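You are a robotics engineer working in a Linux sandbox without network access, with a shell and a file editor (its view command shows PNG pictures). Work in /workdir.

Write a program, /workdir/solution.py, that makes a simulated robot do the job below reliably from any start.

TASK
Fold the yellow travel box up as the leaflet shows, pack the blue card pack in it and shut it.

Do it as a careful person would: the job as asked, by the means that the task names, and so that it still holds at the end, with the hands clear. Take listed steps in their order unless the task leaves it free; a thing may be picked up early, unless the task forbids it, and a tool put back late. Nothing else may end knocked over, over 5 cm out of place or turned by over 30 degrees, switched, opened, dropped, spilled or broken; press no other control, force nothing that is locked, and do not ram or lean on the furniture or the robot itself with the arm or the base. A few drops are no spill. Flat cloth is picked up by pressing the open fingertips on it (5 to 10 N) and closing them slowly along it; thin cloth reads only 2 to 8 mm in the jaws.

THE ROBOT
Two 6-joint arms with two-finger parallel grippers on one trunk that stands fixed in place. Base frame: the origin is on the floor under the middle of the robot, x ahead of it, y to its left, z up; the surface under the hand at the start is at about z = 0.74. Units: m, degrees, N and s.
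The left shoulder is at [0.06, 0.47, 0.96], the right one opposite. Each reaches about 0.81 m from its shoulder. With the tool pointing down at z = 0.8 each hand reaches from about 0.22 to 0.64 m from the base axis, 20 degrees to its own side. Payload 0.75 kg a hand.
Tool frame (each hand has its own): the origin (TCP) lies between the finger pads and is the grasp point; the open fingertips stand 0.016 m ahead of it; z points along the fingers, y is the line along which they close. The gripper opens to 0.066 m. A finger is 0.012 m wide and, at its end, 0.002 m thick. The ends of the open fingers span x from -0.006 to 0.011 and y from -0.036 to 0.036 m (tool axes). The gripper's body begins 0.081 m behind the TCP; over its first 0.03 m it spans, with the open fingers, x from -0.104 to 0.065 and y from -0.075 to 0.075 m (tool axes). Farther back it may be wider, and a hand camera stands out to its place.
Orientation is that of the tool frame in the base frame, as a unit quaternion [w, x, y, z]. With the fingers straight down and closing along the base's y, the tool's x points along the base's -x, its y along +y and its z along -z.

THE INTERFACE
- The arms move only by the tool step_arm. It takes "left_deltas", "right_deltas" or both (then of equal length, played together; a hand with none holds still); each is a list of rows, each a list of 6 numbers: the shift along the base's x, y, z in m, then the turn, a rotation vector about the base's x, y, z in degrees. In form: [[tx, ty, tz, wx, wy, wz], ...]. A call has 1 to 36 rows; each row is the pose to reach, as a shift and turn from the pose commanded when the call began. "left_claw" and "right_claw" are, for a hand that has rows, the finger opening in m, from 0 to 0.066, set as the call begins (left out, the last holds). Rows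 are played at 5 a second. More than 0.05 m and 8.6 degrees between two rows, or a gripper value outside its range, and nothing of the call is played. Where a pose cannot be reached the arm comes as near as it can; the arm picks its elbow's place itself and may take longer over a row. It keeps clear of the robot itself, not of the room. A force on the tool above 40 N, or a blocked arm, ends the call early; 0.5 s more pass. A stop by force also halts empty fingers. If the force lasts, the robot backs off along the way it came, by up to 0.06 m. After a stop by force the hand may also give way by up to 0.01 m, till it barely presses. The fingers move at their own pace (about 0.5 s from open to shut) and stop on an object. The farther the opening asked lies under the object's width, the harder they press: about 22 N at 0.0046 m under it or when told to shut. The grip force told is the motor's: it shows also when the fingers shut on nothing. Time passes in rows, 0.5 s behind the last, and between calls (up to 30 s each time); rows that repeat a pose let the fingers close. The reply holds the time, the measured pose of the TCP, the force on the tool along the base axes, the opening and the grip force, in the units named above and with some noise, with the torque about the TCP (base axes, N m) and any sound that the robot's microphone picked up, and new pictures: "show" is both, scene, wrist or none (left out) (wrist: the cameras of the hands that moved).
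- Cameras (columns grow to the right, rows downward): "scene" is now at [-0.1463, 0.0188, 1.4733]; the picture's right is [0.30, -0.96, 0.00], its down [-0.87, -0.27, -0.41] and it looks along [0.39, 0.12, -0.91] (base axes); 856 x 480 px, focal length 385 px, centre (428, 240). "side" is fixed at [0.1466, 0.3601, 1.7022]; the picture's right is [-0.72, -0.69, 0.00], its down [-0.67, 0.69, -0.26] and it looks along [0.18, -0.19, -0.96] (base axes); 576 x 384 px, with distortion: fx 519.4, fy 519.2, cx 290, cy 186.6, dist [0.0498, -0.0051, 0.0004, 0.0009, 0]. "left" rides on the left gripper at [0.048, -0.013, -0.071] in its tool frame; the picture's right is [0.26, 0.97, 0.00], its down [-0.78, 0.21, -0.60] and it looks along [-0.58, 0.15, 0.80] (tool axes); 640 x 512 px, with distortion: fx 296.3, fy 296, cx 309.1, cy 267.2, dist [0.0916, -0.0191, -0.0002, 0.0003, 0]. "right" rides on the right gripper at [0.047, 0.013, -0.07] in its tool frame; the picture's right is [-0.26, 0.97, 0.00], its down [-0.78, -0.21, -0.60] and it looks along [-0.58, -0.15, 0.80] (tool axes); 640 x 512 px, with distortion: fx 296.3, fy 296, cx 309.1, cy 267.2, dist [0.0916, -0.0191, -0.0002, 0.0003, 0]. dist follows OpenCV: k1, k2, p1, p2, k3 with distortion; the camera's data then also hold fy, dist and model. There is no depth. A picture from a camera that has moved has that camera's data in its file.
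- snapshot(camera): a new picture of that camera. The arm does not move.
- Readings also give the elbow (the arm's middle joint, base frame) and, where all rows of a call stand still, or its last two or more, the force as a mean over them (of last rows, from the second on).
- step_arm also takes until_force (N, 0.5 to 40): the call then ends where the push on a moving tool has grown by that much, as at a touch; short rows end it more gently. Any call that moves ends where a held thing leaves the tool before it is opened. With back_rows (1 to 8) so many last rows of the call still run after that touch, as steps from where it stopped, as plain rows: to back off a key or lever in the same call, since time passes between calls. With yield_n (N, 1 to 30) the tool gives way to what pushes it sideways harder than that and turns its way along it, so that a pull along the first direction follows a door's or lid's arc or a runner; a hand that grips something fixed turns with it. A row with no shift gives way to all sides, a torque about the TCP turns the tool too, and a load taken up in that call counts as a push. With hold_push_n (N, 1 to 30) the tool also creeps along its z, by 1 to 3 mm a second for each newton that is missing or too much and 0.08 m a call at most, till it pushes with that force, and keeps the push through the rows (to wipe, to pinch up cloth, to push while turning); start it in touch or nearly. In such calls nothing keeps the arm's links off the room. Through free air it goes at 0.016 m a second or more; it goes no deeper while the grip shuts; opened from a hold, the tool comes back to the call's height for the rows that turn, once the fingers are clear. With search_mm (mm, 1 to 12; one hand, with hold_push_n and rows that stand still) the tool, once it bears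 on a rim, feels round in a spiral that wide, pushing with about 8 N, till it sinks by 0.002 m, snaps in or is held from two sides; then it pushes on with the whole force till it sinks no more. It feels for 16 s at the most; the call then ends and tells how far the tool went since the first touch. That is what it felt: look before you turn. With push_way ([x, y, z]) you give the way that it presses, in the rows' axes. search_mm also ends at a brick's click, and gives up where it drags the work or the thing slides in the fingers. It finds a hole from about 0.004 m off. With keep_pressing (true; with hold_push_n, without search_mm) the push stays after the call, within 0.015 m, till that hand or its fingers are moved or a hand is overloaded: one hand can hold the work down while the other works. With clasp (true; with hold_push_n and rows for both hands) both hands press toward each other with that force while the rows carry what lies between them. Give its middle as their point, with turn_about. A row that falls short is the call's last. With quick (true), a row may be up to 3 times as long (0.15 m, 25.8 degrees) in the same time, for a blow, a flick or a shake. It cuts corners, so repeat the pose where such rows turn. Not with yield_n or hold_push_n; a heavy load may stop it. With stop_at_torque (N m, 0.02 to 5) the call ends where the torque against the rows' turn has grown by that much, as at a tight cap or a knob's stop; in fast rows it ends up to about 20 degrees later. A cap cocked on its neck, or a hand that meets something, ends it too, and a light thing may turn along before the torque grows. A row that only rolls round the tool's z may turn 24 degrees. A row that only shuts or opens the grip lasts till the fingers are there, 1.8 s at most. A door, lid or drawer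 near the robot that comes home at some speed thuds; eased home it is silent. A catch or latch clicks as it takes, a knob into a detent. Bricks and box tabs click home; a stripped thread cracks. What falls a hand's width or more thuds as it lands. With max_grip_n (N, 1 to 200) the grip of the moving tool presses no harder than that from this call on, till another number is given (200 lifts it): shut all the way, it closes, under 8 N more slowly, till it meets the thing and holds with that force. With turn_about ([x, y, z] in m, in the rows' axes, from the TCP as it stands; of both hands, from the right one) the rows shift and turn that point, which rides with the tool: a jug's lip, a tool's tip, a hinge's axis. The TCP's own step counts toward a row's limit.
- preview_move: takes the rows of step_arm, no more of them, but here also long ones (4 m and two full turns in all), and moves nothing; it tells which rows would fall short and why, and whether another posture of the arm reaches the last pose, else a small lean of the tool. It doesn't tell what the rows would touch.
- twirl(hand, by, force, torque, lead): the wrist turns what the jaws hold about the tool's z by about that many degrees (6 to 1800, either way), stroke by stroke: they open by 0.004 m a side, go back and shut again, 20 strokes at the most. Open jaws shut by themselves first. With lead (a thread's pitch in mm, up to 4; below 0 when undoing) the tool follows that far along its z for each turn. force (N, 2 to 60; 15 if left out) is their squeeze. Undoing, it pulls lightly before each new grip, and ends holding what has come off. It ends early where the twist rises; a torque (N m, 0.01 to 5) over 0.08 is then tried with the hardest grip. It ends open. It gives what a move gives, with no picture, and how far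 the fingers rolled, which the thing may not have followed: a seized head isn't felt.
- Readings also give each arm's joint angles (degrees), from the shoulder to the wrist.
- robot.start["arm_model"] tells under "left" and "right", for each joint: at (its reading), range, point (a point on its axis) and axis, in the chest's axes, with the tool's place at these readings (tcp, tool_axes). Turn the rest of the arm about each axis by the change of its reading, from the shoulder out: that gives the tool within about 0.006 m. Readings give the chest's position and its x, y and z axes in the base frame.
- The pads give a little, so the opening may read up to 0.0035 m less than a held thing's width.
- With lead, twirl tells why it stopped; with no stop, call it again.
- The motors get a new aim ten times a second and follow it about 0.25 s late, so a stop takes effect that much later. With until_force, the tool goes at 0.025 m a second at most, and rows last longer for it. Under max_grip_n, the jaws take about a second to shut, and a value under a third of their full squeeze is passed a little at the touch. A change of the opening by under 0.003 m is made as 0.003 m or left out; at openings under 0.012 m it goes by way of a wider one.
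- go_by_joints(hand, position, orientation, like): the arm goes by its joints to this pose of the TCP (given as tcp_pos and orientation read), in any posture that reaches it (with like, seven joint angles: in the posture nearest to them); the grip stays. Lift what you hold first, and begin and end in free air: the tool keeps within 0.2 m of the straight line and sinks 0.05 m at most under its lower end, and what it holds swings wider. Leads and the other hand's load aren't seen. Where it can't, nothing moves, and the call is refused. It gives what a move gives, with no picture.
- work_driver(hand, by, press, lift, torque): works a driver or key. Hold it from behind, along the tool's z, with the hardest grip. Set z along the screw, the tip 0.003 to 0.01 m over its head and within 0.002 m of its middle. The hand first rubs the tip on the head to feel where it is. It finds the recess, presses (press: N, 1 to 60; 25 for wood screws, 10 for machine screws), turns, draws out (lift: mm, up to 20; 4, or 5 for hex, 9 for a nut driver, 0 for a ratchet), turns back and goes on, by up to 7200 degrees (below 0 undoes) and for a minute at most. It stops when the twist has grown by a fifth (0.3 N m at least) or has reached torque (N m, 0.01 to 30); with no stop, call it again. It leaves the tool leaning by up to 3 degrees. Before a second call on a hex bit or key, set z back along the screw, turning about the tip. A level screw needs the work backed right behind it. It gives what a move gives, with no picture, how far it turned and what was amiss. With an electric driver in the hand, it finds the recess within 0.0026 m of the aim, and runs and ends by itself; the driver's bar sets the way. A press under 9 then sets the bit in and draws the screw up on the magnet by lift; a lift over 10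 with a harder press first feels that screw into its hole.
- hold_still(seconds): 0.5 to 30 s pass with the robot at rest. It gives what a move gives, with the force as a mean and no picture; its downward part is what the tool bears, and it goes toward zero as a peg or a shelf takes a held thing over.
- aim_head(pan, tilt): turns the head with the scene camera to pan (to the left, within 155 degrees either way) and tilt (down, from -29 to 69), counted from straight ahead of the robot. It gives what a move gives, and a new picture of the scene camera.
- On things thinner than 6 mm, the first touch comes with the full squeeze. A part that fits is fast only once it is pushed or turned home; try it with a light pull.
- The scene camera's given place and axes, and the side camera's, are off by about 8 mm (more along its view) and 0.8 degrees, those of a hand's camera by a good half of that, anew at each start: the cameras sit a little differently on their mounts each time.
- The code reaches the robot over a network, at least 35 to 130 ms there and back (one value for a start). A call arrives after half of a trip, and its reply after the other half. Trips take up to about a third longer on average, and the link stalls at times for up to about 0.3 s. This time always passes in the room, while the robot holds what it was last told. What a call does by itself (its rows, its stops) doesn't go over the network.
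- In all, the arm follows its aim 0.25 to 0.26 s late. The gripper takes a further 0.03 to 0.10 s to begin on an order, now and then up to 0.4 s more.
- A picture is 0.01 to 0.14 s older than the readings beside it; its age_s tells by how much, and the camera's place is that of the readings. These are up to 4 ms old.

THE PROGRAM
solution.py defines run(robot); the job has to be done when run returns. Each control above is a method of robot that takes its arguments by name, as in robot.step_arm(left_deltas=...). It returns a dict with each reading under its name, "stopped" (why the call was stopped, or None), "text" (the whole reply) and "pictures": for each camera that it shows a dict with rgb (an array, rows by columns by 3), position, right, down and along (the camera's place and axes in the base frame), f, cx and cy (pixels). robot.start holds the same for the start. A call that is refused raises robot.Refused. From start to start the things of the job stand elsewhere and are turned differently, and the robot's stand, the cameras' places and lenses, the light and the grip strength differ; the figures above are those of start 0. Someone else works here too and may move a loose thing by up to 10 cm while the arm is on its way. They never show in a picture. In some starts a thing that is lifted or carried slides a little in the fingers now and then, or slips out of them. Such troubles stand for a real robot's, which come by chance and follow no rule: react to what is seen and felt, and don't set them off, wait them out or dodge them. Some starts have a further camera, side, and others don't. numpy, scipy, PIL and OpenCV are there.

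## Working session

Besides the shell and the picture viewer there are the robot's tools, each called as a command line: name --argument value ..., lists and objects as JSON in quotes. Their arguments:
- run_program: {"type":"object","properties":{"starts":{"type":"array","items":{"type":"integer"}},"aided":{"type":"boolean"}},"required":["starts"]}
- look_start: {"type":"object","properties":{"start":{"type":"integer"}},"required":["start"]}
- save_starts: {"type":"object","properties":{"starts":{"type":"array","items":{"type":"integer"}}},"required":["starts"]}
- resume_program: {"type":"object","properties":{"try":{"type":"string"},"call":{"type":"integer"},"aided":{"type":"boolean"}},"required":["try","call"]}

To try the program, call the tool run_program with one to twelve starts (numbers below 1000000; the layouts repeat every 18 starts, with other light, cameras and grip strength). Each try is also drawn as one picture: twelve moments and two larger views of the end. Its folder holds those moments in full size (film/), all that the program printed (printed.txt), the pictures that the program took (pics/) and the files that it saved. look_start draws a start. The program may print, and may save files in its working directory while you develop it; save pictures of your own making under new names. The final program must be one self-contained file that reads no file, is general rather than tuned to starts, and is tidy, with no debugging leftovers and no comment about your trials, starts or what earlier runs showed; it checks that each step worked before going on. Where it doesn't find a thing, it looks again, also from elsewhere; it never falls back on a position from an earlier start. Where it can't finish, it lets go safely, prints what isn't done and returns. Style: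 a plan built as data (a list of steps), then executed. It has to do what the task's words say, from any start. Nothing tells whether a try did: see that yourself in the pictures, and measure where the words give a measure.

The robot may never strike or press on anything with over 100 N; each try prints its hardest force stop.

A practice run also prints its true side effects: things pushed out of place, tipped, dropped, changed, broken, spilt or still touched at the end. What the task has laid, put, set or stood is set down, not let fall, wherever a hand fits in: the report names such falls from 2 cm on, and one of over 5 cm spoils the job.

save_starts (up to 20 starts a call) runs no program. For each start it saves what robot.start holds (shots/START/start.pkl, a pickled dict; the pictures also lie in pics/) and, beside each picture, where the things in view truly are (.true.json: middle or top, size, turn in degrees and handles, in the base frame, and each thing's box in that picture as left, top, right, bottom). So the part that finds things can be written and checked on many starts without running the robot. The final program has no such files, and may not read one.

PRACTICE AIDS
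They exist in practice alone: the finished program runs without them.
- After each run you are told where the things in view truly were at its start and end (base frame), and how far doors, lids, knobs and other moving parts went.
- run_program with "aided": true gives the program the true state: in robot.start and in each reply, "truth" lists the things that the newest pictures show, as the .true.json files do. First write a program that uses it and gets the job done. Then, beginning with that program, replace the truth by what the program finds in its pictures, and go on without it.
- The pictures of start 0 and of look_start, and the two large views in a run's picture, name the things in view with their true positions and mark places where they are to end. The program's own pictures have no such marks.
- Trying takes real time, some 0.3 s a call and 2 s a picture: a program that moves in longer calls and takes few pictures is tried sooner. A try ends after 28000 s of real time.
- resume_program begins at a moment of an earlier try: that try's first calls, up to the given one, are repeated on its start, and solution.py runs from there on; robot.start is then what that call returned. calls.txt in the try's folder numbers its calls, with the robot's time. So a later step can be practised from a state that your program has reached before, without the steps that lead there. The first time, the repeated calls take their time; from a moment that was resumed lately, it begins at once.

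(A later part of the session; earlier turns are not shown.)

View /workdir/runs/126_start506/film.png

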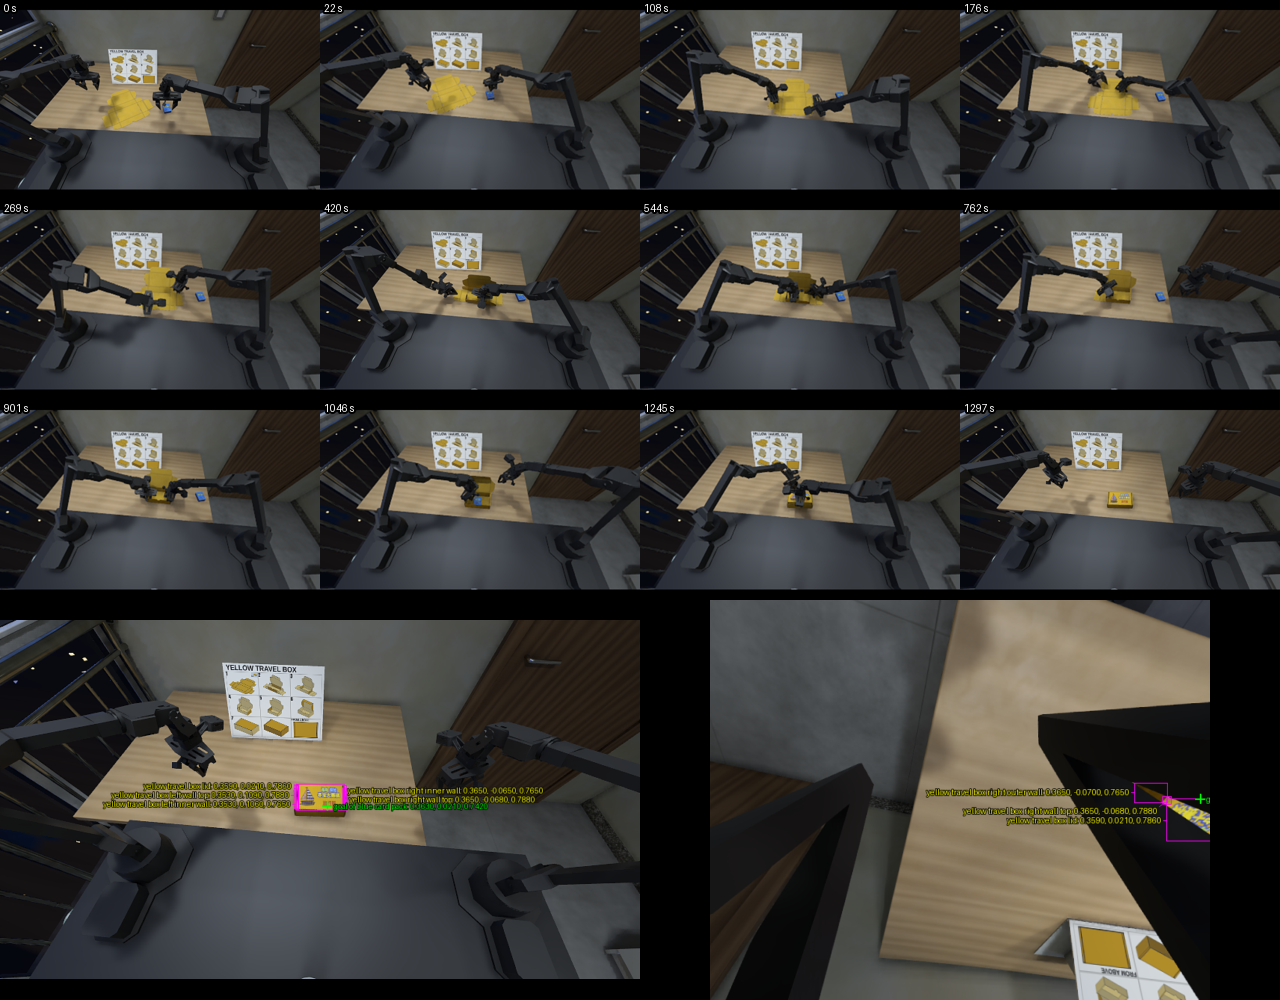

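```bash
cd /workdir; sed -n 1,560p solution.py
```

```text
"""Folds the yellow travel box as the leaflet shows, packs the blue card pack and shuts the lid."""
import re
from contextlib import suppress
from dataclasses import dataclass, field, replace
from functools import lru_cache
from itertools import product, repeat

import cv2
import numpy as np
from scipy.ndimage import map_coordinates
from scipy.optimize import minimize
from scipy.spatial import ConvexHull, cKDTree
from scipy.spatial.distance import cdist
from scipy.spatial.transform import Rotation

MM = 0.001
DEG = np.pi / 180
HANDS = ("left", "right")
SIDE = {"left": 1, "right": -1}
TABLE_Z = 0.74
X, Y, Z = np.eye(3)


class Failed(Exception):
    """A step could not be done."""


class NoRoom(Failed):
    """Nothing was moved, as no way was clear."""


# ---------------------------------------------------------------- geometry

def turn(vector):
    """Rotation matrix of a rotation vector (radians)."""
    x, y, z = vector
    angle = np.sqrt(x * x + y * y + z * z)
    if angle < 1e-12:
        return np.eye(3)
    k = np.array([[0, -z, y], [z, 0, -x], [-y, x, 0]]) / angle
    return np.eye(3) + np.sin(angle) * k + (1 - np.cos(angle)) * k @ k


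def rotvec(matrix):
    return Rotation.from_matrix(matrix).as_rotvec()


def unit(vector):
    vector = np.asarray(vector, float)
    return vector / np.linalg.norm(vector, axis=-1, keepdims=True)


def bearing(degrees):
    return np.array([np.cos(degrees * DEG), np.sin(degrees * DEG), 0])


class Pose:
    """A rigid transform; `a @ b` chains two of them and `a(points)` maps points."""

    def __init__(self, p=(0, 0, 0), R=np.eye(3)):
        self.p, self.R = np.array(p, float), np.array(R, float)

    def __matmul__(self, other):
        return Pose(self.R @ other.p + self.p, self.R @ other.R)

    def __call__(self, points):
        return np.asarray(points) @ self.R.T + self.p

    def inverse(self):
        return Pose(-self.R.T @ self.p, self.R.T)

    def toward(self, other, share):
        return Pose(self.p + share * (other.p - self.p), turn(share * rotvec(other.R @ self.R.T)) @ self.R)

    def gap(self, other):
        return np.linalg.norm(other.p - self.p), np.linalg.norm(rotvec(other.R @ self.R.T))


def about(point, vector):
    """The turn by a rotation vector about a point."""
    R = turn(vector)
    return Pose(point - R @ point, R)


class Kinematics:
    """One arm's six joints, from the model that the robot gives."""
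    JOINTS = [0, 1, 3, 4, 5, 6]

    def __init__(self, start, hand):
        model = start["arm_model"][hand]
        chest = Pose(start["chest position"], np.array(start["chest axes"]).T)
        self.zero = np.array(model["at"])[self.JOINTS] * DEG
        self.range = np.array(model["range"])[self.JOINTS] * DEG
        self.points = chest(np.array(model["point"])[self.JOINTS])
        self.axes = unit(np.array(model["axis"])[self.JOINTS] @ chest.R.T)
        self.tool = chest @ Pose(model["tcp"], turn(rotvec(np.array(model["tool_axes"]).T)))

    def forward(self, q):
        """The tool's pose, and each joint's axis and a point on it."""
        link, axes, points = Pose(), [], []
        for axis, point, angle in zip(self.axes, self.points, q - self.zero):
            axes.append(link.R @ axis)
            points.append(link(point))
            link = link @ about(point, axis * angle)
        return link @ self.tool, np.array(axes), np.array(points)

    def pose(self, q):
        return self.forward(q)[0]

    def solve(self, goal, q):
        """The joint angles nearest to q that give the pose, and how far they miss it."""
        q = np.array(q, float)
        for _ in range(40):
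            pose, axes, points = self.forward(q)
            miss = np.r_[goal.p - pose.p, 0.2 * rotvec(goal.R @ pose.R.T)]
            if np.abs(miss).max() < 1e-5:
                break
            J = np.vstack([np.cross(axes, pose.p - points).T, 0.2 * axes.T])
            step = np.linalg.solve(J.T @ J + 1e-5 * np.eye(6), J.T @ miss)
            q = np.clip(q + step * min(1, 0.3 / np.abs(step).max()), *self.range.T)
        return q, np.linalg.norm(miss)

    def posture(self, goal):
        """The joint angles for a pose with the elbow up and the wrist bent down, and how far they miss it."""
        q = np.array([0, 20, 80, 0, 80, 0]) * DEG
        ahead, wanted = (point - self.points[0] for point in (self.pose(q).p, goal(-WRIST * Z)))
        q[0] = np.arctan2(np.cross(ahead, wanted) @ self.axes[0], ahead[:2] @ wanted[:2])
        tool, axes, _ = self.forward(q)
        upright = Pose(goal(-WRIST * Z) + WRIST * tool.R[:, 2], tool.R)
        q = self.solve(upright, q)[0]
        tool, axes, _ = self.forward(q)
        forearm, along = axes[3] * np.sign(axes[3] @ wanted), goal.R[:, 2]
        pitch_axis = np.cross(forearm, along) * np.sign(np.cross(forearm, tool.R[:, 2]) @ axes[4])
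        q[3] += np.arctan2(np.cross(axes[4], pitch_axis) @ axes[3], axes[4] @ pitch_axis)
        q[4] = np.arccos(np.clip(forearm @ along, -1, 1))
        tool, axes, _ = self.forward(q)
        q[5] += np.arctan2(np.cross(tool.R[:, 0], goal.R[:, 0]) @ axes[5], tool.R[:, 0] @ goal.R[:, 0])
        return self.solve(goal, q)

    def ease(self, q):
        """How far the joints are from their limits, from a straight wrist and from a stretched elbow."""
        return min((self.range[:, 1] - q).min(), (q - self.range[:, 0]).min(), q[4] - 10 * DEG, q[2] - 20 * DEG)

    def gravity(self, q):
        """Roughly the torque of the arm's weight on each joint (N m)."""
        pose, axes, points = self.forward(q)
        masses = [(1, 0.8, (points[1] + points[2]) / 2), (2, 0.35, 0.7 * points[2] + 0.3 * points[4]),
                  (3, 0.4, 0.25 * points[2] + 0.75 * points[4]), (4, 0.1, points[4]),
                  (5, 0.65, pose([-0.015, 0, -0.1]))]
        torque = np.zeros(6)
        for link, mass, place in masses:
            arms = np.cross(place - points[:link + 1], -9.81 * mass * Z)
            torque[:link + 1] += (axes[:link + 1] * arms).sum(1)
        return torque


# The gripper, in its tool frame.
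TIP_Z = 16 * MM
TIP_X = 3.7 * MM
WRIST = 206 * MM
WIDE_OPEN = 0.066


def finger_corner(back, side, face, sign, width):
    """A corner of a finger's section `back` from its tip: side -1/+1 along x, face 0 inner, 1 outer."""
    x = -1.5 * MM - 0.34 * back if side < 0 else 8.9 * MM + 0.19 * back
    return np.array([x, sign * (width / 2 + (0.46 if face else 0.09) * back), TIP_Z - back])


def block(xs, ys, zs):
    return np.array([[x, y, z] for x in xs for y in ys for z in zs]) * MM


def gripper_parts(width):
    """Corners of the convex parts of a hand."""
    parts = []
    for sign in (1, -1):
        inner = sign * (width / 2 / MM + np.array([5, 26]))
        parts.append(np.array([finger_corner(back, side, face, sign, width)
                               for back in (0, 48 * MM) for side in (-1, 1) for face in (0, 1)]))
        parts.append(np.vstack([parts[-1][4:], block((-22, 33), inner, (-42, -52)), block((-20, 20), inner, (-70,))]))
    return parts + [block((-28, 25), (-75, 75), (-100, -70)), block((-35, 35), (-38, 38), (-200, -100)),
                    block((-104, -28), (-24, 24), (-132, -86)), block((25, 66), (-26, 26), (-90, -64))]


# ---------------------------------------------------------------- the box
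# Its frame: origin in the middle of the floor, u toward the lid, v to the left, w up. Outlines are in mm.

CARD = 1.6 * MM


@dataclass
class Panel:
    parent: str
    pivot: np.ndarray
    axis: np.ndarray
    outline: np.ndarray

    def middle(self):
        return np.array([*self.outline.mean(0), 0])


def make_panels():
    def mirrored(half):
        return half + [(u, -v) for u, v in half[::-1]]

    def panel(parent, pivot, axis, outline):
        return Panel(parent, np.array([*pivot, 0]) * MM, axis, np.array(outline, float) * MM)

    ear = [(57.5, 88.4), (57.5, 135.5), (61, 139), (86.5, 139), (100, 114), (101.5, 88.4)]
    inner = [(53.3, 142.6), (50.6, 188), (41, 188), (39.5, 190), (20.5, 190), (19, 188)]
    panels = {
        "floor": panel(None, (0, 0), Z, mirrored([(-56, 90.6), (56, 90.6)])),
        "front": panel("floor", (-56, 0), Y, mirrored(
            [(-92, 1.5), (-93.5, 5.5), (-97.5, 9.5), (-103, 11), (-103, 88.4), (-56, 88.4)])),
        "back": panel("floor", (56, 0), -Y, mirrored([(56, 88.4), (103, 88.4), (103, 82.8)])),
        "lid": panel("back", (103, 0), -Y, mirrored([(103, 82.8), (212.7, 82.8), (212.7, 77)])),
        "tuck": panel("lid", (212.7, 0), -Y, mirrored([(212.7, 77), (235, 77), (245, 74), (252, 67), (254.7, 57)])),
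    }
    for hand, sign in SIDE.items():
        for name, parent, hinge, outline in [
            ("front ear", "front", 88.4, [(-u, v) for u, v in ear]),
            ("back ear", "back", 88.4, ear),
            ("outer", "floor", 90.6, [(-55.8, 90.6), (-55.8, 137.8), (55.8, 137.8), (55.8, 90.6)]),
            ("top", hand + " outer", 137.8, [(-53.5, 137.8), (-53.5, 142.6), (53.5, 142.6), (53.5, 137.8)]),
            ("inner", hand + " top", 142.6, inner + [(-u, v) for u, v in inner[::-1]]),
            ("wing", "lid", 82.8, [(104.5, 82.8), (107, 92), (115.5, 102), (130, 112.5), (155, 120.5),
                                   (196.5, 120.5), (209.5, 82.8)]),
        ]:
            panels[f"{hand} {name}"] = panel(parent, (0, sign * hinge), sign * X, [(u, sign * v) for u, v in outline])
    return panels


PANELS = make_panels()
NAMES = list(PANELS)
CREASES = NAMES[1:]
SLOTS = [np.array([(a * 18, b * 83), (a * 42, b * 83), (a * 42, b * 87), (a * 18, b * 87)]) * MM
         for a in (1, -1) for b in (1, -1)]


def carried_by(name):
    """The creases that move a panel."""
    return [] if name == "floor" else [name] + carried_by(PANELS[name].parent)


@lru_cache
def moved_by(crease):
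    """The panels that a crease moves."""
    return [name for name in CREASES if crease in carried_by(name)]


def fold(frame, angles):
    """Each panel's pose, for the box's frame and its creases' angles."""
    poses = {"floor": frame}
    for name in CREASES:
        panel = PANELS[name]
        poses[name] = poses[panel.parent] @ about(panel.pivot, panel.axis * angles.get(name, 0))
    return poses


class Blank:
    """The flat blank as a map of panels, and points along the panels' rims."""
    CELL = 0.25 * MM
    CORNER = np.array([-110, -200]) * MM

    def __init__(self):
        self.map = np.full((1600, 1500), -1, np.int32)
        loops = [(k, PANELS[name].outline) for k, name in enumerate(NAMES)] + [(-1, slot) for slot in SLOTS]
        for label, loop in loops:
            cv2.fillPoly(self.map, [np.int32(np.round((loop - self.CORNER) / self.CELL))], label)
        rims = []
        for label, loop in loops:
            for a, b in zip(loop, np.roll(loop, -1, 0)):
                count = int(np.linalg.norm(b - a) / (3 * MM))
                normal = unit([b[1] - a[1], a[0] - b[0]])
                for share in (np.arange(count) + 0.5) / max(count, 1):
                    point = a + share * (b - a)
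                    out = normal if self.label(point - 0.6 * MM * normal) == max(label, 0) else -normal
                    beyond = self.label(point + 0.6 * MM * out)
                    if beyond < max(label, 0):
                        rims.append((max(label, 0), beyond, *point, 0, *out, 0))
        rims = np.array(rims)
        self.panel, self.hinged = rims[:, 0].astype(int), rims[:, 1] >= 0
        self.point, self.normal = rims[:, 2:5], rims[:, 5:]

    def label(self, points):
        cells = np.nan_to_num((np.asarray(points)[..., :2] - self.CORNER) / self.CELL + 0.5)
        cells = np.clip(cells, 0, [1499, 1599]).astype(int)
        return self.map[cells[..., 1], cells[..., 0]]

    def cast(self, poses, origin, rays, panels=NAMES):
        """The first panel that each ray meets (-1 for none), and how far off."""
        label, reach = np.full(rays.shape[:-1], -1), np.full(rays.shape[:-1], np.inf)
        for name in panels:
            k = NAMES.index(name)
            start, way = poses[name].inverse()(origin), rays @ poses[name].R
            length = -start[2] / np.where(np.abs(way[..., 2]) < 1e-9, 1e-9, way[..., 2])
            hit = (length > 0) & (length < reach) & (self.label(start + length[..., None] * way) == k)
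            label[hit], reach[hit] = k, length[hit]
        return label, reach


BLANK = Blank()


# ---------------------------------------------------------------- seeing

class View:
    """One picture with its lens, and the readings of the arms when it was taken."""

    def __init__(self, camera, picture, joints, widths):
        self.camera, self.joints, self.widths = camera, joints, widths
        self.rgb = picture["rgb"]
        self.focal = np.array([picture["f"], picture.get("fy", picture["f"])])
        self.centre = np.array([picture["cx"], picture["cy"]])
        self.dist = np.array(picture.get("dist", np.zeros(5)), float)
        axes = np.array([picture["right"], picture["down"], picture["along"]]).T
        self.stated = Pose(picture["position"], turn(rotvec(axes)))
        smooth = cv2.GaussianBlur(self.rgb.astype(np.float32), (0, 0), 0.7)
        red, green, blue = np.moveaxis(smooth, -1, 0)
        self.bright = smooth.max(-1)
        self.light = np.log(red + green + 20)
        self.yellow = (green - blue) / (green + blue + 10)
        self.blue = (blue - red) / (blue + red + 10)
        self.robot = None

    def project(self, pose, points):
        local = pose.inverse()(points)
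        flat = local[..., :2] / np.maximum(local[..., 2:], 1e-3)
        square = np.minimum((flat ** 2).sum(-1, keepdims=True), 3)
        return flat * (1 + self.dist[0] * square + self.dist[1] * square ** 2) * self.focal + self.centre

    def rays(self, pose, pixels):
        bent = (np.asarray(pixels) - self.centre) / self.focal
        flat = bent
        for _ in range(5):
            square = np.minimum((flat ** 2).sum(-1, keepdims=True), 3)
            flat = bent / (1 + self.dist[0] * square + self.dist[1] * square ** 2)
        return unit(np.concatenate([flat, np.ones_like(flat[..., :1])], -1) @ pose.R.T)

    def inside(self, pixels, margin=3):
        return ((pixels > margin) & (pixels < np.array(self.rgb.shape[1::-1]) - 1 - margin)).all(-1)

    def across(self, pose, points, tangents):
        """Where lines show: pixels, the picture's normals, and the pixels that they move per metre."""
        pixels = self.project(pose, points)
        slopes = np.stack([self.project(pose, points + 1e-5 * axis) - pixels for axis in (X, Y, Z)], -1) / 1e-5
        along = np.einsum("nij,nj->ni", slopes, tangents)
        normals = unit(along[:, ::-1] * [1, -1] + 1e-9)
        return pixels, normals, np.einsum("ni,nij->nj", normals, slopes)


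def sample(image, pixels):
    return map_coordinates(image, [pixels[..., 1], pixels[..., 0]], order=1, mode="nearest")


def find_steps(profiles, reach, usable=True):
    """The strongest fall in each profile (half-pixel samples, centred): its offset in pixels and its size."""
    falls = (profiles[:, :-6] - profiles[:, 6:]) * usable
    offsets = (np.arange(falls.shape[1]) - (falls.shape[1] - 1) / 2) / 2
    best = (falls * (np.abs(offsets) <= reach[:, None]) / (1 + (offsets / reach[:, None]) ** 2 / 2)).argmax(1)
    rows = np.arange(len(best))
    window = profiles[rows[:, None], best[:, None] + np.arange(7)]
    share = np.clip((window - window[:, -1:]) / (window[:, :1] - window[:, -1:] + 1e-9), 0, 1)
    return offsets[best] + (share.sum(1) - 3.5) / 2, falls[rows, best]


def leeway(J, P, scale):
    """How many pixels each edge may lie from where it is expected."""
    return np.clip(scale * np.sqrt(np.maximum(((J @ P) * J).sum(1), 0)) + 2, 2, 40)


def lines_across(pixels, normals, reach):
    span = np.ceil(reach.max(initial=0)) + 2
    return pixels[:, None] + normals[:, None] * np.arange(-span, span + 0.1, 0.5)[:, None]


def card_edges(view, pixels, normals, reach, bare):
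    """How far out along each normal the card's edge shows, and whether it shows at all."""
    line = lines_across(pixels, normals, reach)
    yellow, light, bright = (sample(image, line) for image in (view.yellow, view.light, view.bright))
    seen = view.inside(line, 1)
    card = seen[:, :-6] & seen[:, 6:] & (yellow[:, :-6] > 0.3)
    miss, fall = find_steps(yellow, reach, card & (bright[:, 6:] > 25))
    both = card & (yellow[:, 6:] > 0.3)
    (darker, down), (lighter, rise) = find_steps(light, reach, both), find_steps(-light, reach, both)
    return (np.where(bare, miss, np.where(down > rise, darker, lighter)),
            np.where(bare, fall > 0.13, np.maximum(down, rise) > 0.07))


def edge_strength(view, pixels, normals, bare):
    """How plainly a card's edge shows at each pixel (0 to 1)."""
    line = pixels[:, None] + normals[:, None] * np.arange(-4, 4.1, 0.5)[:, None]
    yellow, light = sample(view.yellow, line), sample(view.light, line)
    against_table = (yellow[:, :-6] - yellow[:, 6:]) / 0.2
    against_card = np.abs(light[:, :-6] - light[:, 6:]) * (yellow[:, 6:] > 0.3) / 0.15
    strength = np.clip(np.where(bare[:, None], against_table, against_card), 0, 1) * (yellow[:, :-6] > 0.3)
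    return (strength * np.exp(-np.arange(-2.5, 2.6, 0.5) ** 2 / 8)).max(1)


def blocked(hulls, origin, rays):
    """Which rays meet one of the convex bodies, each given by its planes."""
    hit = np.zeros(rays.shape[:-1], bool)
    for planes in hulls:
        room, speed = -(planes[:, :3] @ origin + planes[:, 3]), rays @ planes[:, :3].T
        length = room / np.where(np.abs(speed) < 1e-9, 1e-9, speed)
        enter = np.where(speed < 0, length, 0).max(-1)
        hit |= (enter < np.where(speed >= 0, length, np.inf).min(-1)) & (enter > 0)
    return hit


def hull(corners, margin):
    return ConvexHull(corners).equations - [0, 0, 0, margin]


class Belief:
    """What is known of the box and of the robot's own errors, kept as an extended Kalman filter."""
    OFFSETS = {"left": slice(0, 6), "right": slice(6, 12)}
    MOUNT = {"left": slice(12, 18), "right": slice(18, 24), "scene": slice(24, 30)}
    BOX = slice(30, 36)
    ANGLES = slice(36, 36 + len(CREASES))
    SLOP = slice(ANGLES.stop, ANGLES.stop + 6)

    def __init__(self, kinematics):
        self.kinematics, self.locked = kinematics, set()
        self.x = np.zeros(self.SLOP.stop)
        self.x[self.BOX][:3] = 0.35, 0, TABLE_Z + CARD / 2
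        spread = np.zeros_like(self.x)
        for hand in HANDS:
            spread[self.OFFSETS[hand]] = np.array([1, 1, 1, 2.5, 2.5, 2.5]) * DEG
            spread[self.MOUNT[hand]] = [5 * MM] * 3 + [0.4 * DEG] * 3
        spread[self.MOUNT["scene"]] = [8 * MM, 8 * MM, 12 * MM] + [0.8 * DEG] * 3
        spread[self.BOX] = [0, 0, 1 * MM, 0, 0, 0]
        self.P = np.diag(spread ** 2 + 1e-12)

    def frame(self):
        x = self.x[self.BOX]
        return Pose(x[:3], turn([x[3], x[4], 0]) @ turn(x[5] * Z))

    def heading(self):
        return self.x[self.BOX][5] / DEG

    def angles(self):
        return dict(zip(CREASES, self.x[self.ANGLES]))

    def poses(self):
        return fold(self.frame(), self.angles())

    def angle(self, name):
        """A crease's angle and its uncertainty, in degrees."""
        k = self.ANGLES.start + CREASES.index(name)
        return self.x[k] / DEG, np.sqrt(self.P[k, k]) / DEG

    def forget(self, k, value, spread):
        self.x[k] = value
        self.P[k, :] = self.P[:, k] = 0
        self.P[k, k] = spread ** 2 + 1e-12

    def expect(self, name, degrees, spread):
        self.forget(self.ANGLES.start + CREASES.index(name), degrees * DEG, spread * DEG)

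    def expect_all(self, angles):
        for name, degrees in angles.items():
            self.expect(name, degrees, 5)

    def place(self, x, y, yaw, spread, turned):
        for k, value, doubt in ((0, x, spread), (1, y, spread), (5, yaw, turned)):
            self.forget(self.BOX.start + k, value, doubt)

    def lock(self, *names):
        """These creases are held square from now on."""
        self.locked |= set(names)
        for name in names:
            self.expect(name, 90, 1)

    def doubt(self, spread, crept):
        """The box may have slid by so much, and its loose bent creases may have crept."""
        for k, doubt in ((0, spread), (1, spread), (5, spread / 0.12)):
            self.P[self.BOX.start + k, self.BOX.start + k] += doubt ** 2
        for k, name in enumerate(CREASES, self.ANGLES.start):
            if abs(self.x[k]) > 3 * DEG and name not in self.locked:
                self.P[k, k] += crept ** 2 * (self.P[k, k] < 3 * crept ** 2)

    def tool(self, hand, joints):
        return self.kinematics[hand].pose(joints + self.x[self.OFFSETS[hand]])

    def camera(self, view):
        """The camera's true pose, and the screw (spin, shift at the origin) by which each state moves it."""
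        screws, pose = np.zeros((len(self.x), 6)), view.stated
        if view.camera in HANDS:
            arm, joints = self.kinematics[view.camera], view.joints[view.camera]
            tool, axes, points = arm.forward(joints + self.x[self.OFFSETS[view.camera]])
            pose = tool @ arm.pose(joints).inverse() @ pose
            screws[self.OFFSETS[view.camera]] = np.hstack([axes, np.cross(points, axes)])
        for part in (self.MOUNT[view.camera], self.SLOP):
            pose = pose @ Pose(self.x[part][:3], turn(self.x[part][3:]))
            screws[part] = np.block([[np.zeros((3, 3)), pose.R.T], [pose.R.T, np.cross(pose.p, pose.R.T)]])
        return pose, screws

    def robot_hulls(self, view):
        hulls = []
        for hand in HANDS:
            joints = view.joints[hand] + self.x[self.OFFSETS[hand]]
            tool, _, points = self.kinematics[hand].forward(joints)
            parts = gripper_parts(view.widths[hand])
            if hand == view.camera:
                hulls += [hull(tool(part), 1 * MM) for part in parts[:4]]
                continue
            hulls += [hull(tool(part), 5 * MM) for part in parts]
            cube = block((-40, 40), (-40, 40), (-40, 40))
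            hulls += [hull(np.vstack([cube + points[a], cube + points[b]]), 0) for a, b in ((1, 2), (2, 4))]
        if view.camera == "scene":
            hulls.append(hull(block((-300, 175), (-620, 620), (815, 835)), 3 * MM))
        return hulls

    def in_sight(self, view, pixels):
        """Which pixels lie in the picture and not on the robot."""
        if view.robot is None:
            camera = self.camera(view)[0]
            cells = np.moveaxis(np.mgrid[0:view.rgb.shape[0]:4, 0:view.rgb.shape[1]:4][::-1], 0, -1) + 1.5
            view.robot = blocked(self.robot_hulls(view), camera.p, view.rays(camera, cells)).astype(np.float32)
        return view.inside(pixels) & (sample(view.robot, (pixels - 1.5) / 4) < 0.3)

    def rims(self, view, camera, poses, panels=NAMES):
        """The rim points of some panels that ought to show as edges: their panels, places, pixels,
        outward normals in the picture, pixels moved per metre, and whether no card lies behind them."""
        keep = np.flatnonzero(np.isin(BLANK.panel, [NAMES.index(name) for name in panels]))
        own, hinged = BLANK.panel[keep], BLANK.hinged[keep]
        axes, origins = np.array([poses[name].R for name in NAMES]), np.array([poses[name].p for name in NAMES])
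        points = np.einsum("nij,nj->ni", axes[own], BLANK.point[keep]) + origins[own]
        outward, up = np.einsum("nij,nj->ni", axes[own], BLANK.normal[keep]), axes[own, :, 2]
        sight = unit(camera.p - points)
        points = points - up * (np.sign((sight * up).sum(1) * (sight * outward).sum(1)) * CARD / 2 * ~hinged)[:, None]
        pixels, normals, pull = view.across(camera, points, np.cross(up, outward))
        flip = np.sign((pull * outward).sum(1))[:, None]
        normals, pull = normals * flip, pull * flip
        beside = pixels[:, None] + normals[:, None] * np.array([-4, -2.5, 2.5, 4])[:, None]
        clear = self.in_sight(view, beside[:, [0, 3]]).all(1) & (camera.inverse()(points)[:, 2] > 0.03)
        clear &= sample(view.blue, beside[:, 0]) < 0.18
        label, reach = np.full((len(own), 4), -1), np.zeros((len(own), 4))
        label[clear], reach[clear] = BLANK.cast(poses, camera.p, view.rays(camera, beside[clear]))
        clear &= (label[:, :2] == own[:, None]).all(1) & (label[:, 2] == label[:, 3]) & (label[:, 2] != own)
        bare = label[:, 2] < 0
        creased = hinged & (np.abs((axes[label[:, 2], :, 2] * up).sum(1)) < 0.85)
        clear &= bare | creased | (~hinged & (reach[:, 2] > np.linalg.norm(points - camera.p, axis=1) + 6 * MM))
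        return own[clear], points[clear], pixels[clear], normals[clear], pull[clear], bare[clear]

    def box_edges(self, view, P, scale):
        """How far the box's edges show from where they are expected, and how that hangs on the state."""
        (camera, screws), poses = self.camera(view), self.poses()
        own, points, pixels, normals, pull, bare = self.rims(view, camera, poses)
        J = -np.hstack([np.cross(points, pull), pull]) @ screws.T
        J[:, self.BOX] = np.hstack([pull, np.cross(points - poses["floor"].p, pull)])
        for k, name in enumerate(CREASES):
            moved = np.isin(own, [NAMES.index(each) for each in moved_by(name)])
            axis, pivot = poses[name].R @ PANELS[name].axis, poses[name](PANELS[name].pivot)
            J[:, self.ANGLES.start + k] = moved * (np.cross(axis, points - pivot) * pull).sum(1)
        miss, found = card_edges(view, pixels, normals, leeway(J, P, scale), bare)
        noise = np.hypot(np.where(bare, 1.0, 2.0), 0.35 * MM * np.linalg.norm(pull, axis=1))
        return J, miss, noise, found
```

```bash
cd /workdir; sed -n 560,660p solution.py; echo ......; sed -n 748,1130p solution.py
```

```text
        return J, miss, noise, found

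    def support(self, view, crease, degrees):
        """How well a picture bears out each of some angles of a crease: by the yellow that its panels cover, and by
        their edges. Of the lid's edges only those against the room count, as its print looks like the others."""
        camera, poses, panels = self.camera(view)[0], self.poses(), moved_by(crease)
        middle = poses[crease](PANELS[crease].middle()) - camera.p
        step = max(1.5, 3.5 * MM * view.focal[0] / np.linalg.norm(middle))
        pixels = np.mgrid[0:view.rgb.shape[1]:step, 0:view.rgb.shape[0]:step].reshape(2, -1).T
        rays = view.rays(camera, pixels)
        evidence = np.clip((sample(view.yellow, pixels) - 0.33) / 0.08, -1, 1)
        evidence = evidence * np.clip((sample(view.bright, pixels) - 20) / 25, 0, 1)
        telling = (np.linalg.norm(np.cross(rays, middle), axis=1) < 0.24) & self.in_sight(view, pixels)
        others = [name for name in NAMES if name not in panels]
        telling[telling] = BLANK.cast(poses, camera.p, rays[telling], others)[0] < 0
        evidence, rays, scores = evidence[telling], rays[telling], []
        for angle in degrees:
            poses = fold(self.frame(), self.angles() | {crease: angle * DEG})
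            _, _, pixels, normals, pull, bare = self.rims(view, camera, poses, panels)
            edges = edge_strength(view, pixels, normals, bare) - np.where(bare, 0.55, 0.6)
            within = pixels - normals * (2.5 + 3 * MM * np.linalg.norm(pull, axis=1, keepdims=True) * (crease == "lid"))
            alone = BLANK.cast(poses, camera.p, view.rays(camera, within), others)[0] < 0
            covered = BLANK.cast(poses, camera.p, rays, panels)[0] >= 0
            scores.append(0.15 * evidence[covered].sum() + edges[np.where(bare, alone, crease != "lid")].sum())
        return np.array(scores)

    def finger_edges(self, view, P, scale):
        """The same for the outline of the camera's own open fingers."""
        camera, screws = self.camera(view)
        tool = self.tool(view.camera, view.joints[view.camera])
        width, lines = view.widths[view.camera], []
        for sign in (1, -1):
            ends = [[finger_corner(back, side, face, sign, width) for back in (1 * MM, 36 * MM)]
                    for side, face in ((-1, 0), (1, 1))]
            ends.append([finger_corner(0, side, 0, sign, width) for side in (-1, 1)])
            middle = finger_corner(20 * MM, 1, 0, sign, width)
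            for (a, b), count in zip(ends, (18, 18, 8)):
                lines += [(a + share * (b - a), b - a, middle) for share in np.linspace(0.1, 0.9, count)]
        points, tangents, middles = np.moveaxis(np.array(lines), 1, 0)
        points = tool(points)
        pixels, normals, pull = view.across(camera, points, unit(tangents) @ tool.R.T)
        flip = np.sign(((pixels - view.project(camera, tool(middles))) * normals).sum(1))[:, None]
        normals, pull = normals * flip, pull * flip
        J = np.zeros((len(points), len(self.x)))
        mount = self.MOUNT[view.camera]
        J[:, mount] = -np.hstack([np.cross(points, pull), pull]) @ screws[mount].T
        reach = leeway(J, P, scale)
        bright = sample(view.bright, lines_across(pixels, normals, reach))
        miss, rise = find_steps(-bright, reach, bright[:, :-6] < 90)
        return J, miss, np.full(len(miss), 0.7), rise > 22

    def fit(self, view, edges):
        """Takes in one picture. Tells for each edge point in view whether it shows where it is now expected."""
        slop = [0.6 * MM] * 3 + [0.15 * DEG] * 3 if view.camera in HANDS else [0.1 * MM] * 3 + [0.01 * DEG] * 3
        for k, spread in zip(range(self.SLOP.start, self.SLOP.stop), slop):
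            self.forget(k, 0, spread)
        start, prior = self.x.copy(), self.P
        P = prior
        for narrow in (1, 0.6, 0.35, 0.2, 0.1, 0.03, 0, 0):
            J, miss, noise, found = edges(view, narrow ** 2 * prior + P * (narrow < 1), 2.5)
            target = miss + J @ (self.x - start)
            width = noise + narrow * np.sqrt(np.maximum(((J @ prior) * J).sum(1), 0))
            left = miss
            for _ in range(6):
                weight = found / (1 + (left / width) ** 2) ** 2 / (8 * noise ** 2)
                P = np.linalg.solve(np.eye(len(start)) + prior @ J.T @ (J * weight[:, None]), prior)
                step = P @ J.T @ (weight * target)
                left = target - J @ step
                width = np.maximum(noise, 0.8 * width)
            self.x = start + step
        self.P = (P + P.T) / 2
        return found & (np.abs(left) < 1.5 * noise)


def table_map(view, pose, height, cell):
    """The picture's pixel for each cell of a level grid, and the grid."""
    xs, ys = np.meshgrid(np.arange(-0.1, 1.0, cell), np.arange(-0.7, 0.8, cell), indexing="ij")
    grid = np.stack([xs, ys, np.full_like(xs, height)], -1)
    pixels = view.project(pose, grid)
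    return pixels, grid, view.inside(pixels) & (pose.inverse()(grid)[..., 2] > 0.05)


def find_box(belief, view, headings):
    """How well the box's shape, folded as it now is, fits where it fits best (up to 1); that place, and the heading."""
    cell, camera, middle = 4 * MM, belief.camera(view)[0], belief.frame().p
    pixels, grid, seen = table_map(view, camera, TABLE_Z, cell)
    bright = sample(view.bright, pixels)
    lit = seen & (bright > 0.45 * np.percentile(bright[seen], 90))
    evidence = (lit * np.clip((sample(view.yellow, pixels) - 0.33) / 0.08, -1, 1)).astype(np.float32)
    rays = unit(middle + np.moveaxis(np.mgrid[-72:73, -72:73, 0:1][..., 0], 0, -1) * cell - camera.p)
    best = (-np.inf,)
    for yaw in np.asarray(headings) * DEG:
        shape = np.float32(BLANK.cast(fold(Pose(middle, turn(yaw * Z)), belief.angles()), camera.p, rays)[0] >= 0)
        rim = cv2.dilate(shape, np.ones((9, 9))) - shape
        score = cv2.filter2D(evidence, -1, shape - rim, borderType=cv2.BORDER_CONSTANT) / (shape + rim).sum()
        at = np.unravel_index(score.argmax(), score.shape)
        best = max(best, (score[at], *grid[at][:2], yaw))
    return best


PACK = block((-37, 37), (-27, 27), (0, 24))
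......
# ---------------------------------------------------------------- keeping clear
# Bodies are clouds of points on their surfaces.

SPACING = 9 * MM
AMPLE = 25 * MM


def surface(corners, spacing=SPACING):
    """Points all over a convex body."""
    points = []
    for a, b, c in corners[ConvexHull(corners).simplices]:
        count = int(np.linalg.norm([b - a, c - a, c - b], axis=1).max() / (0.7 * spacing)) + 1
        i, j = np.triu_indices(count + 1)
        points.append(a + (np.outer(j - i, b - a) + np.outer(i, c - a)) / count)
    points = np.vstack(points)
    return np.vstack([corners, points[np.unique(np.round(points / spacing), axis=0, return_index=True)[1]]])


@lru_cache
def gripper_cloud(width, tips=True):
    cloud = np.vstack([surface(part) for part in gripper_parts(width)])
    return cloud if tips else cloud[cloud[:, 2] < -25 * MM]


def arm_cloud(kinematics, q, width, tips=True):
    """The hand and the forearm."""
    tool, axes, points = kinematics.forward(q)
    along = unit(points[4] - points[3])
    ring = np.array([turn(k * 30 * DEG * along) @ axes[4] for k in range(12)]) * 36 * MM
    forearm = points[4] + np.arange(-0.25, 0.04, 0.014)[:, None, None] * along + ring
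    return np.vstack([tool(gripper_cloud(round(width, 2), tips)), forearm.reshape(-1, 3)])


PANEL_CLOUDS = {name: surface(np.vstack([np.c_[panel.outline, np.full(len(panel.outline), height)]
                                         for height in (-CARD / 2, CARD / 2)]), 5 * MM)
                for name, panel in PANELS.items()}
CLOSED_FINGERS = np.vstack([surface(part, 3 * MM) for part in gripper_parts(0)[0:4:2]])
ROBOT_PLATE = surface(block((130, 182), (-450, 450), (802, 840)))


def box_cloud(frame, angles, but=()):
    """Those parts of the box that stand off the table."""
    cloud = np.vstack([pose(PANEL_CLOUDS[name]) for name, pose in fold(frame, angles).items() if name not in but])
    return cloud[cloud[:, 2] > frame.p[2] + 8 * MM]


class Room:
    """Things to keep clear of, the table included. The other arm gets a wider berth."""

    def __init__(self, *clouds, arm=()):
        self.trees = [(cKDTree(np.vstack(each)), berth) for each, berth in ((clouds, 0), (arm, 7 * MM)) if len(each)]

    def clearance(self, cloud):
        return min(AMPLE, cloud[:, 2].min() - TABLE_Z + 5 * MM,
                   *(tree.query(cloud, distance_upper_bound=AMPLE + berth)[0].min() - berth
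                     for tree, berth in self.trees))


# ---------------------------------------------------------------- moving

POINT_DOWN = np.diag([-1.0, 1, -1])


class Arm:
    """Keeps one arm's commanded joints, and leads them by their friction and sag."""
    FRICTION = np.array([0.3, 0.18, 0.25, 0.17, 0.15, 0.3]) * DEG
    FRICTION_PER_NM = np.array([0, 0.08, 0.06, 0, 0, 0]) * DEG
    SAG_PER_NM = np.array([0, 0.176, 0.155, 0.75, 0.5, 0]) * DEG
    GIVE_PER_NM = np.array([0.72, 0.22, 0.26, 1.1, 1.1, 0]) * DEG

    def __init__(self, start, hand):
        self.hand, self.kinematics = hand, Kinematics(start, hand)
        self.read(start)
        self.rest()
        self.halted()

    def read(self, reply):
        w, *xyz = reply[self.hand + "_orientation"]
        pose = Pose(reply[self.hand + "_tcp_pos"], Rotation.from_quat([*xyz, w]).as_matrix())
        rough = np.array(reply[self.hand + "_joint angles"])[Kinematics.JOINTS] * DEG
        self.joints = self.kinematics.solve(pose, rough)[0]
        self.width = reply[self.hand + "_grip_width"]
        self.force = np.array(reply[self.hand + "_contact_force"])

    def rest(self):
        """Takes the measured joints as the aim."""
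        self.aim, self.lead, self.strain, self.push = self.joints, np.zeros(6), np.zeros(6), np.zeros(3)

    def halted(self):
        """The robot has stopped the arm and holds it where it is, so its commanded pose is known only roughly."""
        self.command = self.kinematics.pose(self.joints - self.SAG_PER_NM * self.kinematics.gravity(self.joints))
        self.adrift = True

    def lacking(self):
        """The further push that would take the fingertips to where they were sent."""
        tool, axes, points = self.kinematics.forward(self.aim)
        levers = np.cross(axes, tool(TIP_Z * Z) - points)
        miss = tool(TIP_Z * Z) - self.kinematics.pose(self.joints)(TIP_Z * Z)
        return np.linalg.solve(levers.T @ (levers * self.GIVE_PER_NM[:, None]), miss)

    def commands(self, path):
        """The poses to command so that the joints pass through the given angles, pushing with the given forces."""
        poses = []
        for q, push in path:
            tool, axes, points = self.kinematics.forward(q)
            torque, weight = np.cross(axes, tool(TIP_Z * Z) - points) @ push, self.kinematics.gravity(q)
            strain = self.GIVE_PER_NM * torque
            self.lead = np.clip(self.lead + (q + strain - self.aim - self.strain) / (0.15 * DEG), -1, 1)
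            self.aim, self.strain, self.push = q, strain, push
            friction = self.FRICTION + self.FRICTION_PER_NM * np.abs(weight - torque)
            poses.append(self.kinematics.pose(q + strain - self.SAG_PER_NM * weight + friction * self.lead))
        return poses


def row_marks(spans):
    """For legs that take so many seconds: each row's leg, and how far along it the row lies."""
    times = np.r_[0, np.cumsum(np.maximum(spans, 1e-3))]
    marks = np.interp(np.linspace(0, times[-1], int(np.ceil(5 * times[-1])) + 1)[1:], times, range(len(times)))
    legs = np.minimum(marks.astype(int), len(spans) - 1)
    return list(zip(legs, marks - legs))


class Rig:
    """The robot, moved in true places of the base frame."""

    def __init__(self, robot):
        self.robot, self.carrying, self.clicks = robot, False, 0
        self.arms = {hand: Arm(robot.start, hand) for hand in HANDS}
        self.belief = Belief({hand: arm.kinematics for hand, arm in self.arms.items()})

    def take(self, reply):
        for arm in self.arms.values():
            arm.read(reply)
        self.reply = reply
        self.clicks += str(reply.get("heard")).count("click")

    def tool(self, hand):
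        """Where the hand is."""
        return self.belief.tool(hand, self.arms[hand].joints)

    def aim(self, hand):
        """Where the hand was last sent."""
        return self.belief.tool(hand, self.arms[hand].aim)

    def view(self, camera, reply=None):
        reply = reply or self.robot.snapshot(camera=camera)
        return View(camera, reply["pictures"][camera], {hand: arm.joints for hand, arm in self.arms.items()},
                    {hand: arm.width for hand, arm in self.arms.items()})

    def jump(self, hand, pose, **options):
        """Goes by the joints to a pose as read, after which the commanded pose is known exactly."""
        arm = self.arms[hand]
        *xyz, w = Rotation.from_matrix(pose.R).as_quat()
        self.take(self.robot.go_by_joints(hand=hand, position=pose.p.tolist(),
                                          orientation=[float(v) for v in (w, *xyz)], **options))
        arm.rest()
        arm.command, arm.adrift = pose, False

    def joints(self, hand):
        """The true angles that the joints were last sent to."""
        return self.arms[hand].aim + self.belief.x[Belief.OFFSETS[hand]]

    def move(self, paths, speed=0.1, spin=30, **options):
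        """Takes each hand, in step, through its list of poses, each with the force to push there if any."""
        count = max(len(path) for path in paths.values())
        legs, pushes = {}, {}
        for hand, path in paths.items():
            stops = [(self.aim(hand), self.arms[hand].push), *path, *[path[-1]] * (count - len(path))]
            legs[hand] = [stop[0] if isinstance(stop, tuple) else stop for stop in stops]
            pushes[hand] = np.array([stop[1] if isinstance(stop, tuple) else np.zeros(3) for stop in stops], float)
        spans = [[max(*(legs[hand][k].gap(legs[hand][k + 1]) / np.array([speed, spin * DEG])),
                      np.linalg.norm(pushes[hand][k + 1] - pushes[hand][k]) / 12) for k in range(count)]
                 for hand in paths]
        rows = {hand: [] for hand in paths}
        for hand, leg in legs.items():
            q = self.joints(hand)
            for k, share in row_marks(np.max(spans, 0)):
                q, miss = self.arms[hand].kinematics.solve(leg[k].toward(leg[k + 1], share), q)
                if miss > 4 * MM:
                    raise Failed(f"the {hand} hand cannot reach {leg[k + 1].p.round(3)}")
                rows[hand].append((q, pushes[hand][k] + share * (pushes[hand][k + 1] - pushes[hand][k])))
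        self.follow(rows, **options)

    def swing(self, hand, route, **options):
        """Takes a free hand through closely spaced joint angles."""
        poses = [self.arms[hand].kinematics.pose(q) for q in route]
        spans = [max(*(a.gap(b) / np.array([0.18, 36 * DEG])), np.abs(step).max() / (45 * DEG))
                 for a, b, step in zip(poses, poses[1:], np.diff(route, axis=0))]
        rows = [(route[k] + share * (route[k + 1] - route[k]), np.zeros(3)) for k, share in row_marks(spans)]
        self.follow({hand: rows}, **options)

    def follow(self, rows, grip=None, pause=0, **options):
        """Plays rows of joint angles and pushes. Where only a flap has slipped from the fingers, it goes on."""
        commands = {}
        for hand, path in rows.items():
            path = [(q - self.belief.x[Belief.OFFSETS[hand]], push) for q, push in path + path[-1:] * pause]
            commands[hand] = self.arms[hand].commands(path)
        options |= {hand + "_claw": float(width) for hand, width in (grip or {}).items()}
        while any(commands.values()):
            commands = in_short_rows({hand: [self.arms[hand].command] + poses for hand, poses in commands.items()})
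            left, before = len(next(iter(commands.values()))), {hand: arm.command for hand, arm in self.arms.items()}
            call = {name: value for name, value in options.items() if name != "show" or left <= 36}
            for hand, poses in commands.items():
                call[hand + "_deltas"] = [[*(pose.p - before[hand].p).tolist(),
                                           *(rotvec(pose.R @ before[hand].R.T) / DEG).tolist()]
                                          for pose in poses[:36]]
                self.arms[hand].command = poses[:36][-1]
            self.take(self.robot.step_arm(**call))
            trouble = self.reply["stopped"] or next((key for key in self.reply if "out of reach" in key), None)
            done = 36
            if trouble:
                for arm in self.arms.values():
                    arm.halted()
                if self.carrying or "left the tool" not in trouble:
                    self.give_up_moving()
                    raise Failed(f"a move was cut short: {trouble}")
                done = max(0, int(re.search(r"\d+", trouble).group()) - 2)
                commands = {hand: commands.get(hand, [before[hand]] * left) for hand in HANDS}
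            commands = {hand: poses[done:] for hand, poses in commands.items()}

    def give_up_moving(self):
        for arm in self.arms.values():
            arm.rest()


def in_short_rows(commands):
    """Each hand's poses after its first, with more put between those that lie too far apart for one row."""
    steps = np.array([[a.gap(b) for a, b in zip(poses, poses[1:])] for poses in commands.values()])
    parts = (steps / [0.048, 8.3 * DEG]).max(axis=(0, 2)).astype(int) + 1
    return {hand: [a.toward(b, (k + 1) / count) for a, b, count in zip(poses, poses[1:], parts) for k in range(count)]
            for hand, poses in commands.items()}


def hand_at(point, R, finger=0, width=0):
    """The tool's pose that puts a fingertip (finger +1 or -1; 0: between both) at a point."""
    return Pose(np.asarray(point) - R @ [TIP_X, finger * width / 2, TIP_Z], R)


def pointing(along, closing):
    """The tool's axes for fingers that point one way and close along another."""
    along = unit(along)
    across = unit(np.cross(closing, along))
    return np.array([across, np.cross(along, across), along]).T


def attitude(heading, lean=0, toward=0):
    """Fingers down, turned by `heading`; then the wrist leans by `lean` toward the bearing `toward` (degrees)."""
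    axis = np.array([-np.sin(toward * DEG), np.cos(toward * DEG), 0])
    return turn(lean * DEG * axis) @ turn(heading * DEG * Z) @ POINT_DOWN


def raised(pose, height):
    return Pose(pose.p + height * Z, pose.R)


def lowered(pose):
    return Pose([*pose.p[:2], TABLE_Z + CARD], pose.R)


def drawn_back(pose, length):
    return Pose(pose.p - length * pose.R[:, 2], pose.R)


def other(hand):
    return HANDS[1 - HANDS.index(hand)]


# ---------------------------------------------------------------- working at the table

HOLDING = 16


@dataclass
class Holds:
    """Places (mm) at which the box may be held down, the best first, and how far apart the fingers stand."""
    us: tuple
    vs: tuple
    span: float = 0

    def on(self, side):
        return replace(self, vs=tuple(side * v for v in self.vs))


def parking(hand):
    return Pose([0.3, 0.36 * SIDE[hand], 0.96], attitude(-30 * SIDE[hand]))


def pressing_attitudes(hand):
    """Ways to stand a hand on its fingertips, each with a cost."""
    side = SIDE[hand]
    leans = [(0, 0)] + list(product((15, 24, 34, 45), (55, 90, 110, 135, 160)))
    return [(lean * 0.08 * MM + abs(heading + 45) * 0.01 * MM, attitude(heading * side, lean, toward * side))
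            for (lean, toward), heading in product(leans, range(-180, 180, 30))]


class Bench(Rig):
    """The robot with what it knows of the things on the table."""

    def __init__(self, robot):
        super().__init__(robot)
        self.pack, self.laid, self.packed, self.leaflet = None, False, False, np.zeros((0, 3))
        self.holder, self.held, self.attempt = None, None, 0

    def body(self, hand):
        return arm_cloud(self.arms[hand].kinematics, self.joints(hand), self.arms[hand].width)

    def crowds(self, hand, cloud, margin=AMPLE):
        return cKDTree(self.body(hand)).query(cloud, distance_upper_bound=margin)[0].min() < margin

    def meets(self, goal):
        return all(least <= self.belief.angle(crease)[0] <= most for crease, (least, most) in goal.items())

    def surroundings(self):
        heights = np.arange(0, 0.25, SPACING)[:, None, None]
        leaflet = (self.leaflet + heights * [0.15, 0, 1]).reshape(-1, 3)
        return np.vstack([ROBOT_PLATE, leaflet] + ([self.pack(surface(PACK))] if self.pack and not self.packed else []))

    def box(self, changes=None, but=()):
        """The box's cloud, with some creases at other angles (degrees) than now."""
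        angles = self.belief.angles() | {name: angle * DEG for name, angle in (changes or {}).items()}
        cloud = box_cloud(self.belief.frame(), angles, but)
        return np.vstack([cloud, self.belief.frame()(surface(PACK))]) if self.packed else cloud

    def track(self, hand, poses):
        """The joint angles along some poses, and the least ease on the way: none with the wrist near the robot."""
        kinematics = self.arms[hand].kinematics
        q, miss = kinematics.posture(poses[0])
        route = [q]
        for pose in poses[1:]:
            q, more = kinematics.solve(pose, q)
            route, miss = route + [q], max(miss, more)
        cramped = cdist([pose(-0.155 * Z) for pose in poses], ROBOT_PLATE).min() < 0.06
        return route, -1 if cramped or miss > 0.5 * MM else min(map(kinematics.ease, route))

    def choose(self, hand, ways, width, room, least=6 * MM, tips=False, ample=AMPLE):
        """Of ways (cost, poses, result), the result of the one that is best in reach and in the clear.
        Each pose may have its own room."""
        best, choice, least = -np.inf, None, least * 0.6 ** self.attempt
        rooms = room if isinstance(room, list) else repeat(room)
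        for cost, poses, result in sorted(ways, key=lambda way: way[0]):
            if ample - cost <= best:
                break
            clear = min(ample, *(each.clearance(pose(gripper_cloud(round(width, 2), tips)))
                                 for each, pose in zip(rooms, poses)))
            if clear < least or clear - cost <= best:
                continue
            route, ease = self.track(hand, poses)
            if ease < 0:
                continue
            clear = min(ample, *(each.clearance(arm_cloud(self.arms[hand].kinematics, q, width, tips))
                                 for each, q in zip(rooms, route)))
            score = clear - cost - 0.6 * MM * max(0, 15 - ease / DEG)
            if clear >= least and score > best:
                best, choice = score, result
        if choice is None:
            raise NoRoom(f"the {hand} hand has no room to work")
        return choice

    def grip(self, hand, width, pause=3, **options):
        """Opens or shuts the fingers where the hand is."""
        self.move({hand: [(self.aim(hand), self.arms[hand].push)]}, grip={hand: width}, pause=pause, **options)

    def travel(self, hand, pose, width=None, **options):
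        """Takes a free hand to a pose by a clear way, its fingers opened no wider than they must be."""
        arm = self.arms[hand]
        width = arm.width if width is None else width
        narrow = min(width, arm.width)
        room = Room(self.surroundings(), self.box(), self.body(other(hand)))
        start, (goal, miss) = self.joints(hand), arm.kinematics.posture(pose)
        if miss > 2 * MM:
            raise Failed(f"the {hand} hand cannot reach {pose.p.round(3)}")
        if self.crowds(other(hand), arm_cloud(arm.kinematics, goal, width), 5 * MM):
            raise Failed(f"the {other(hand)} hand is in the way")
        ends = [(arm.kinematics.pose(q).p, room.clearance(arm_cloud(arm.kinematics, q, narrow)) - 2 * MM)
                for q in (start, goal)]

        def spare(q):
            """The room at some joint angles beyond what is wanted there: less of it near the way's ends."""
            place = arm.kinematics.pose(q).p
            wanted = min(18 * MM, *(clear + 0.15 * np.linalg.norm(place - end) for end, clear in ends))
            return room.clearance(arm_cloud(arm.kinematics, q, narrow)) / max(wanted, 1 * MM)

        def exits(q):
```

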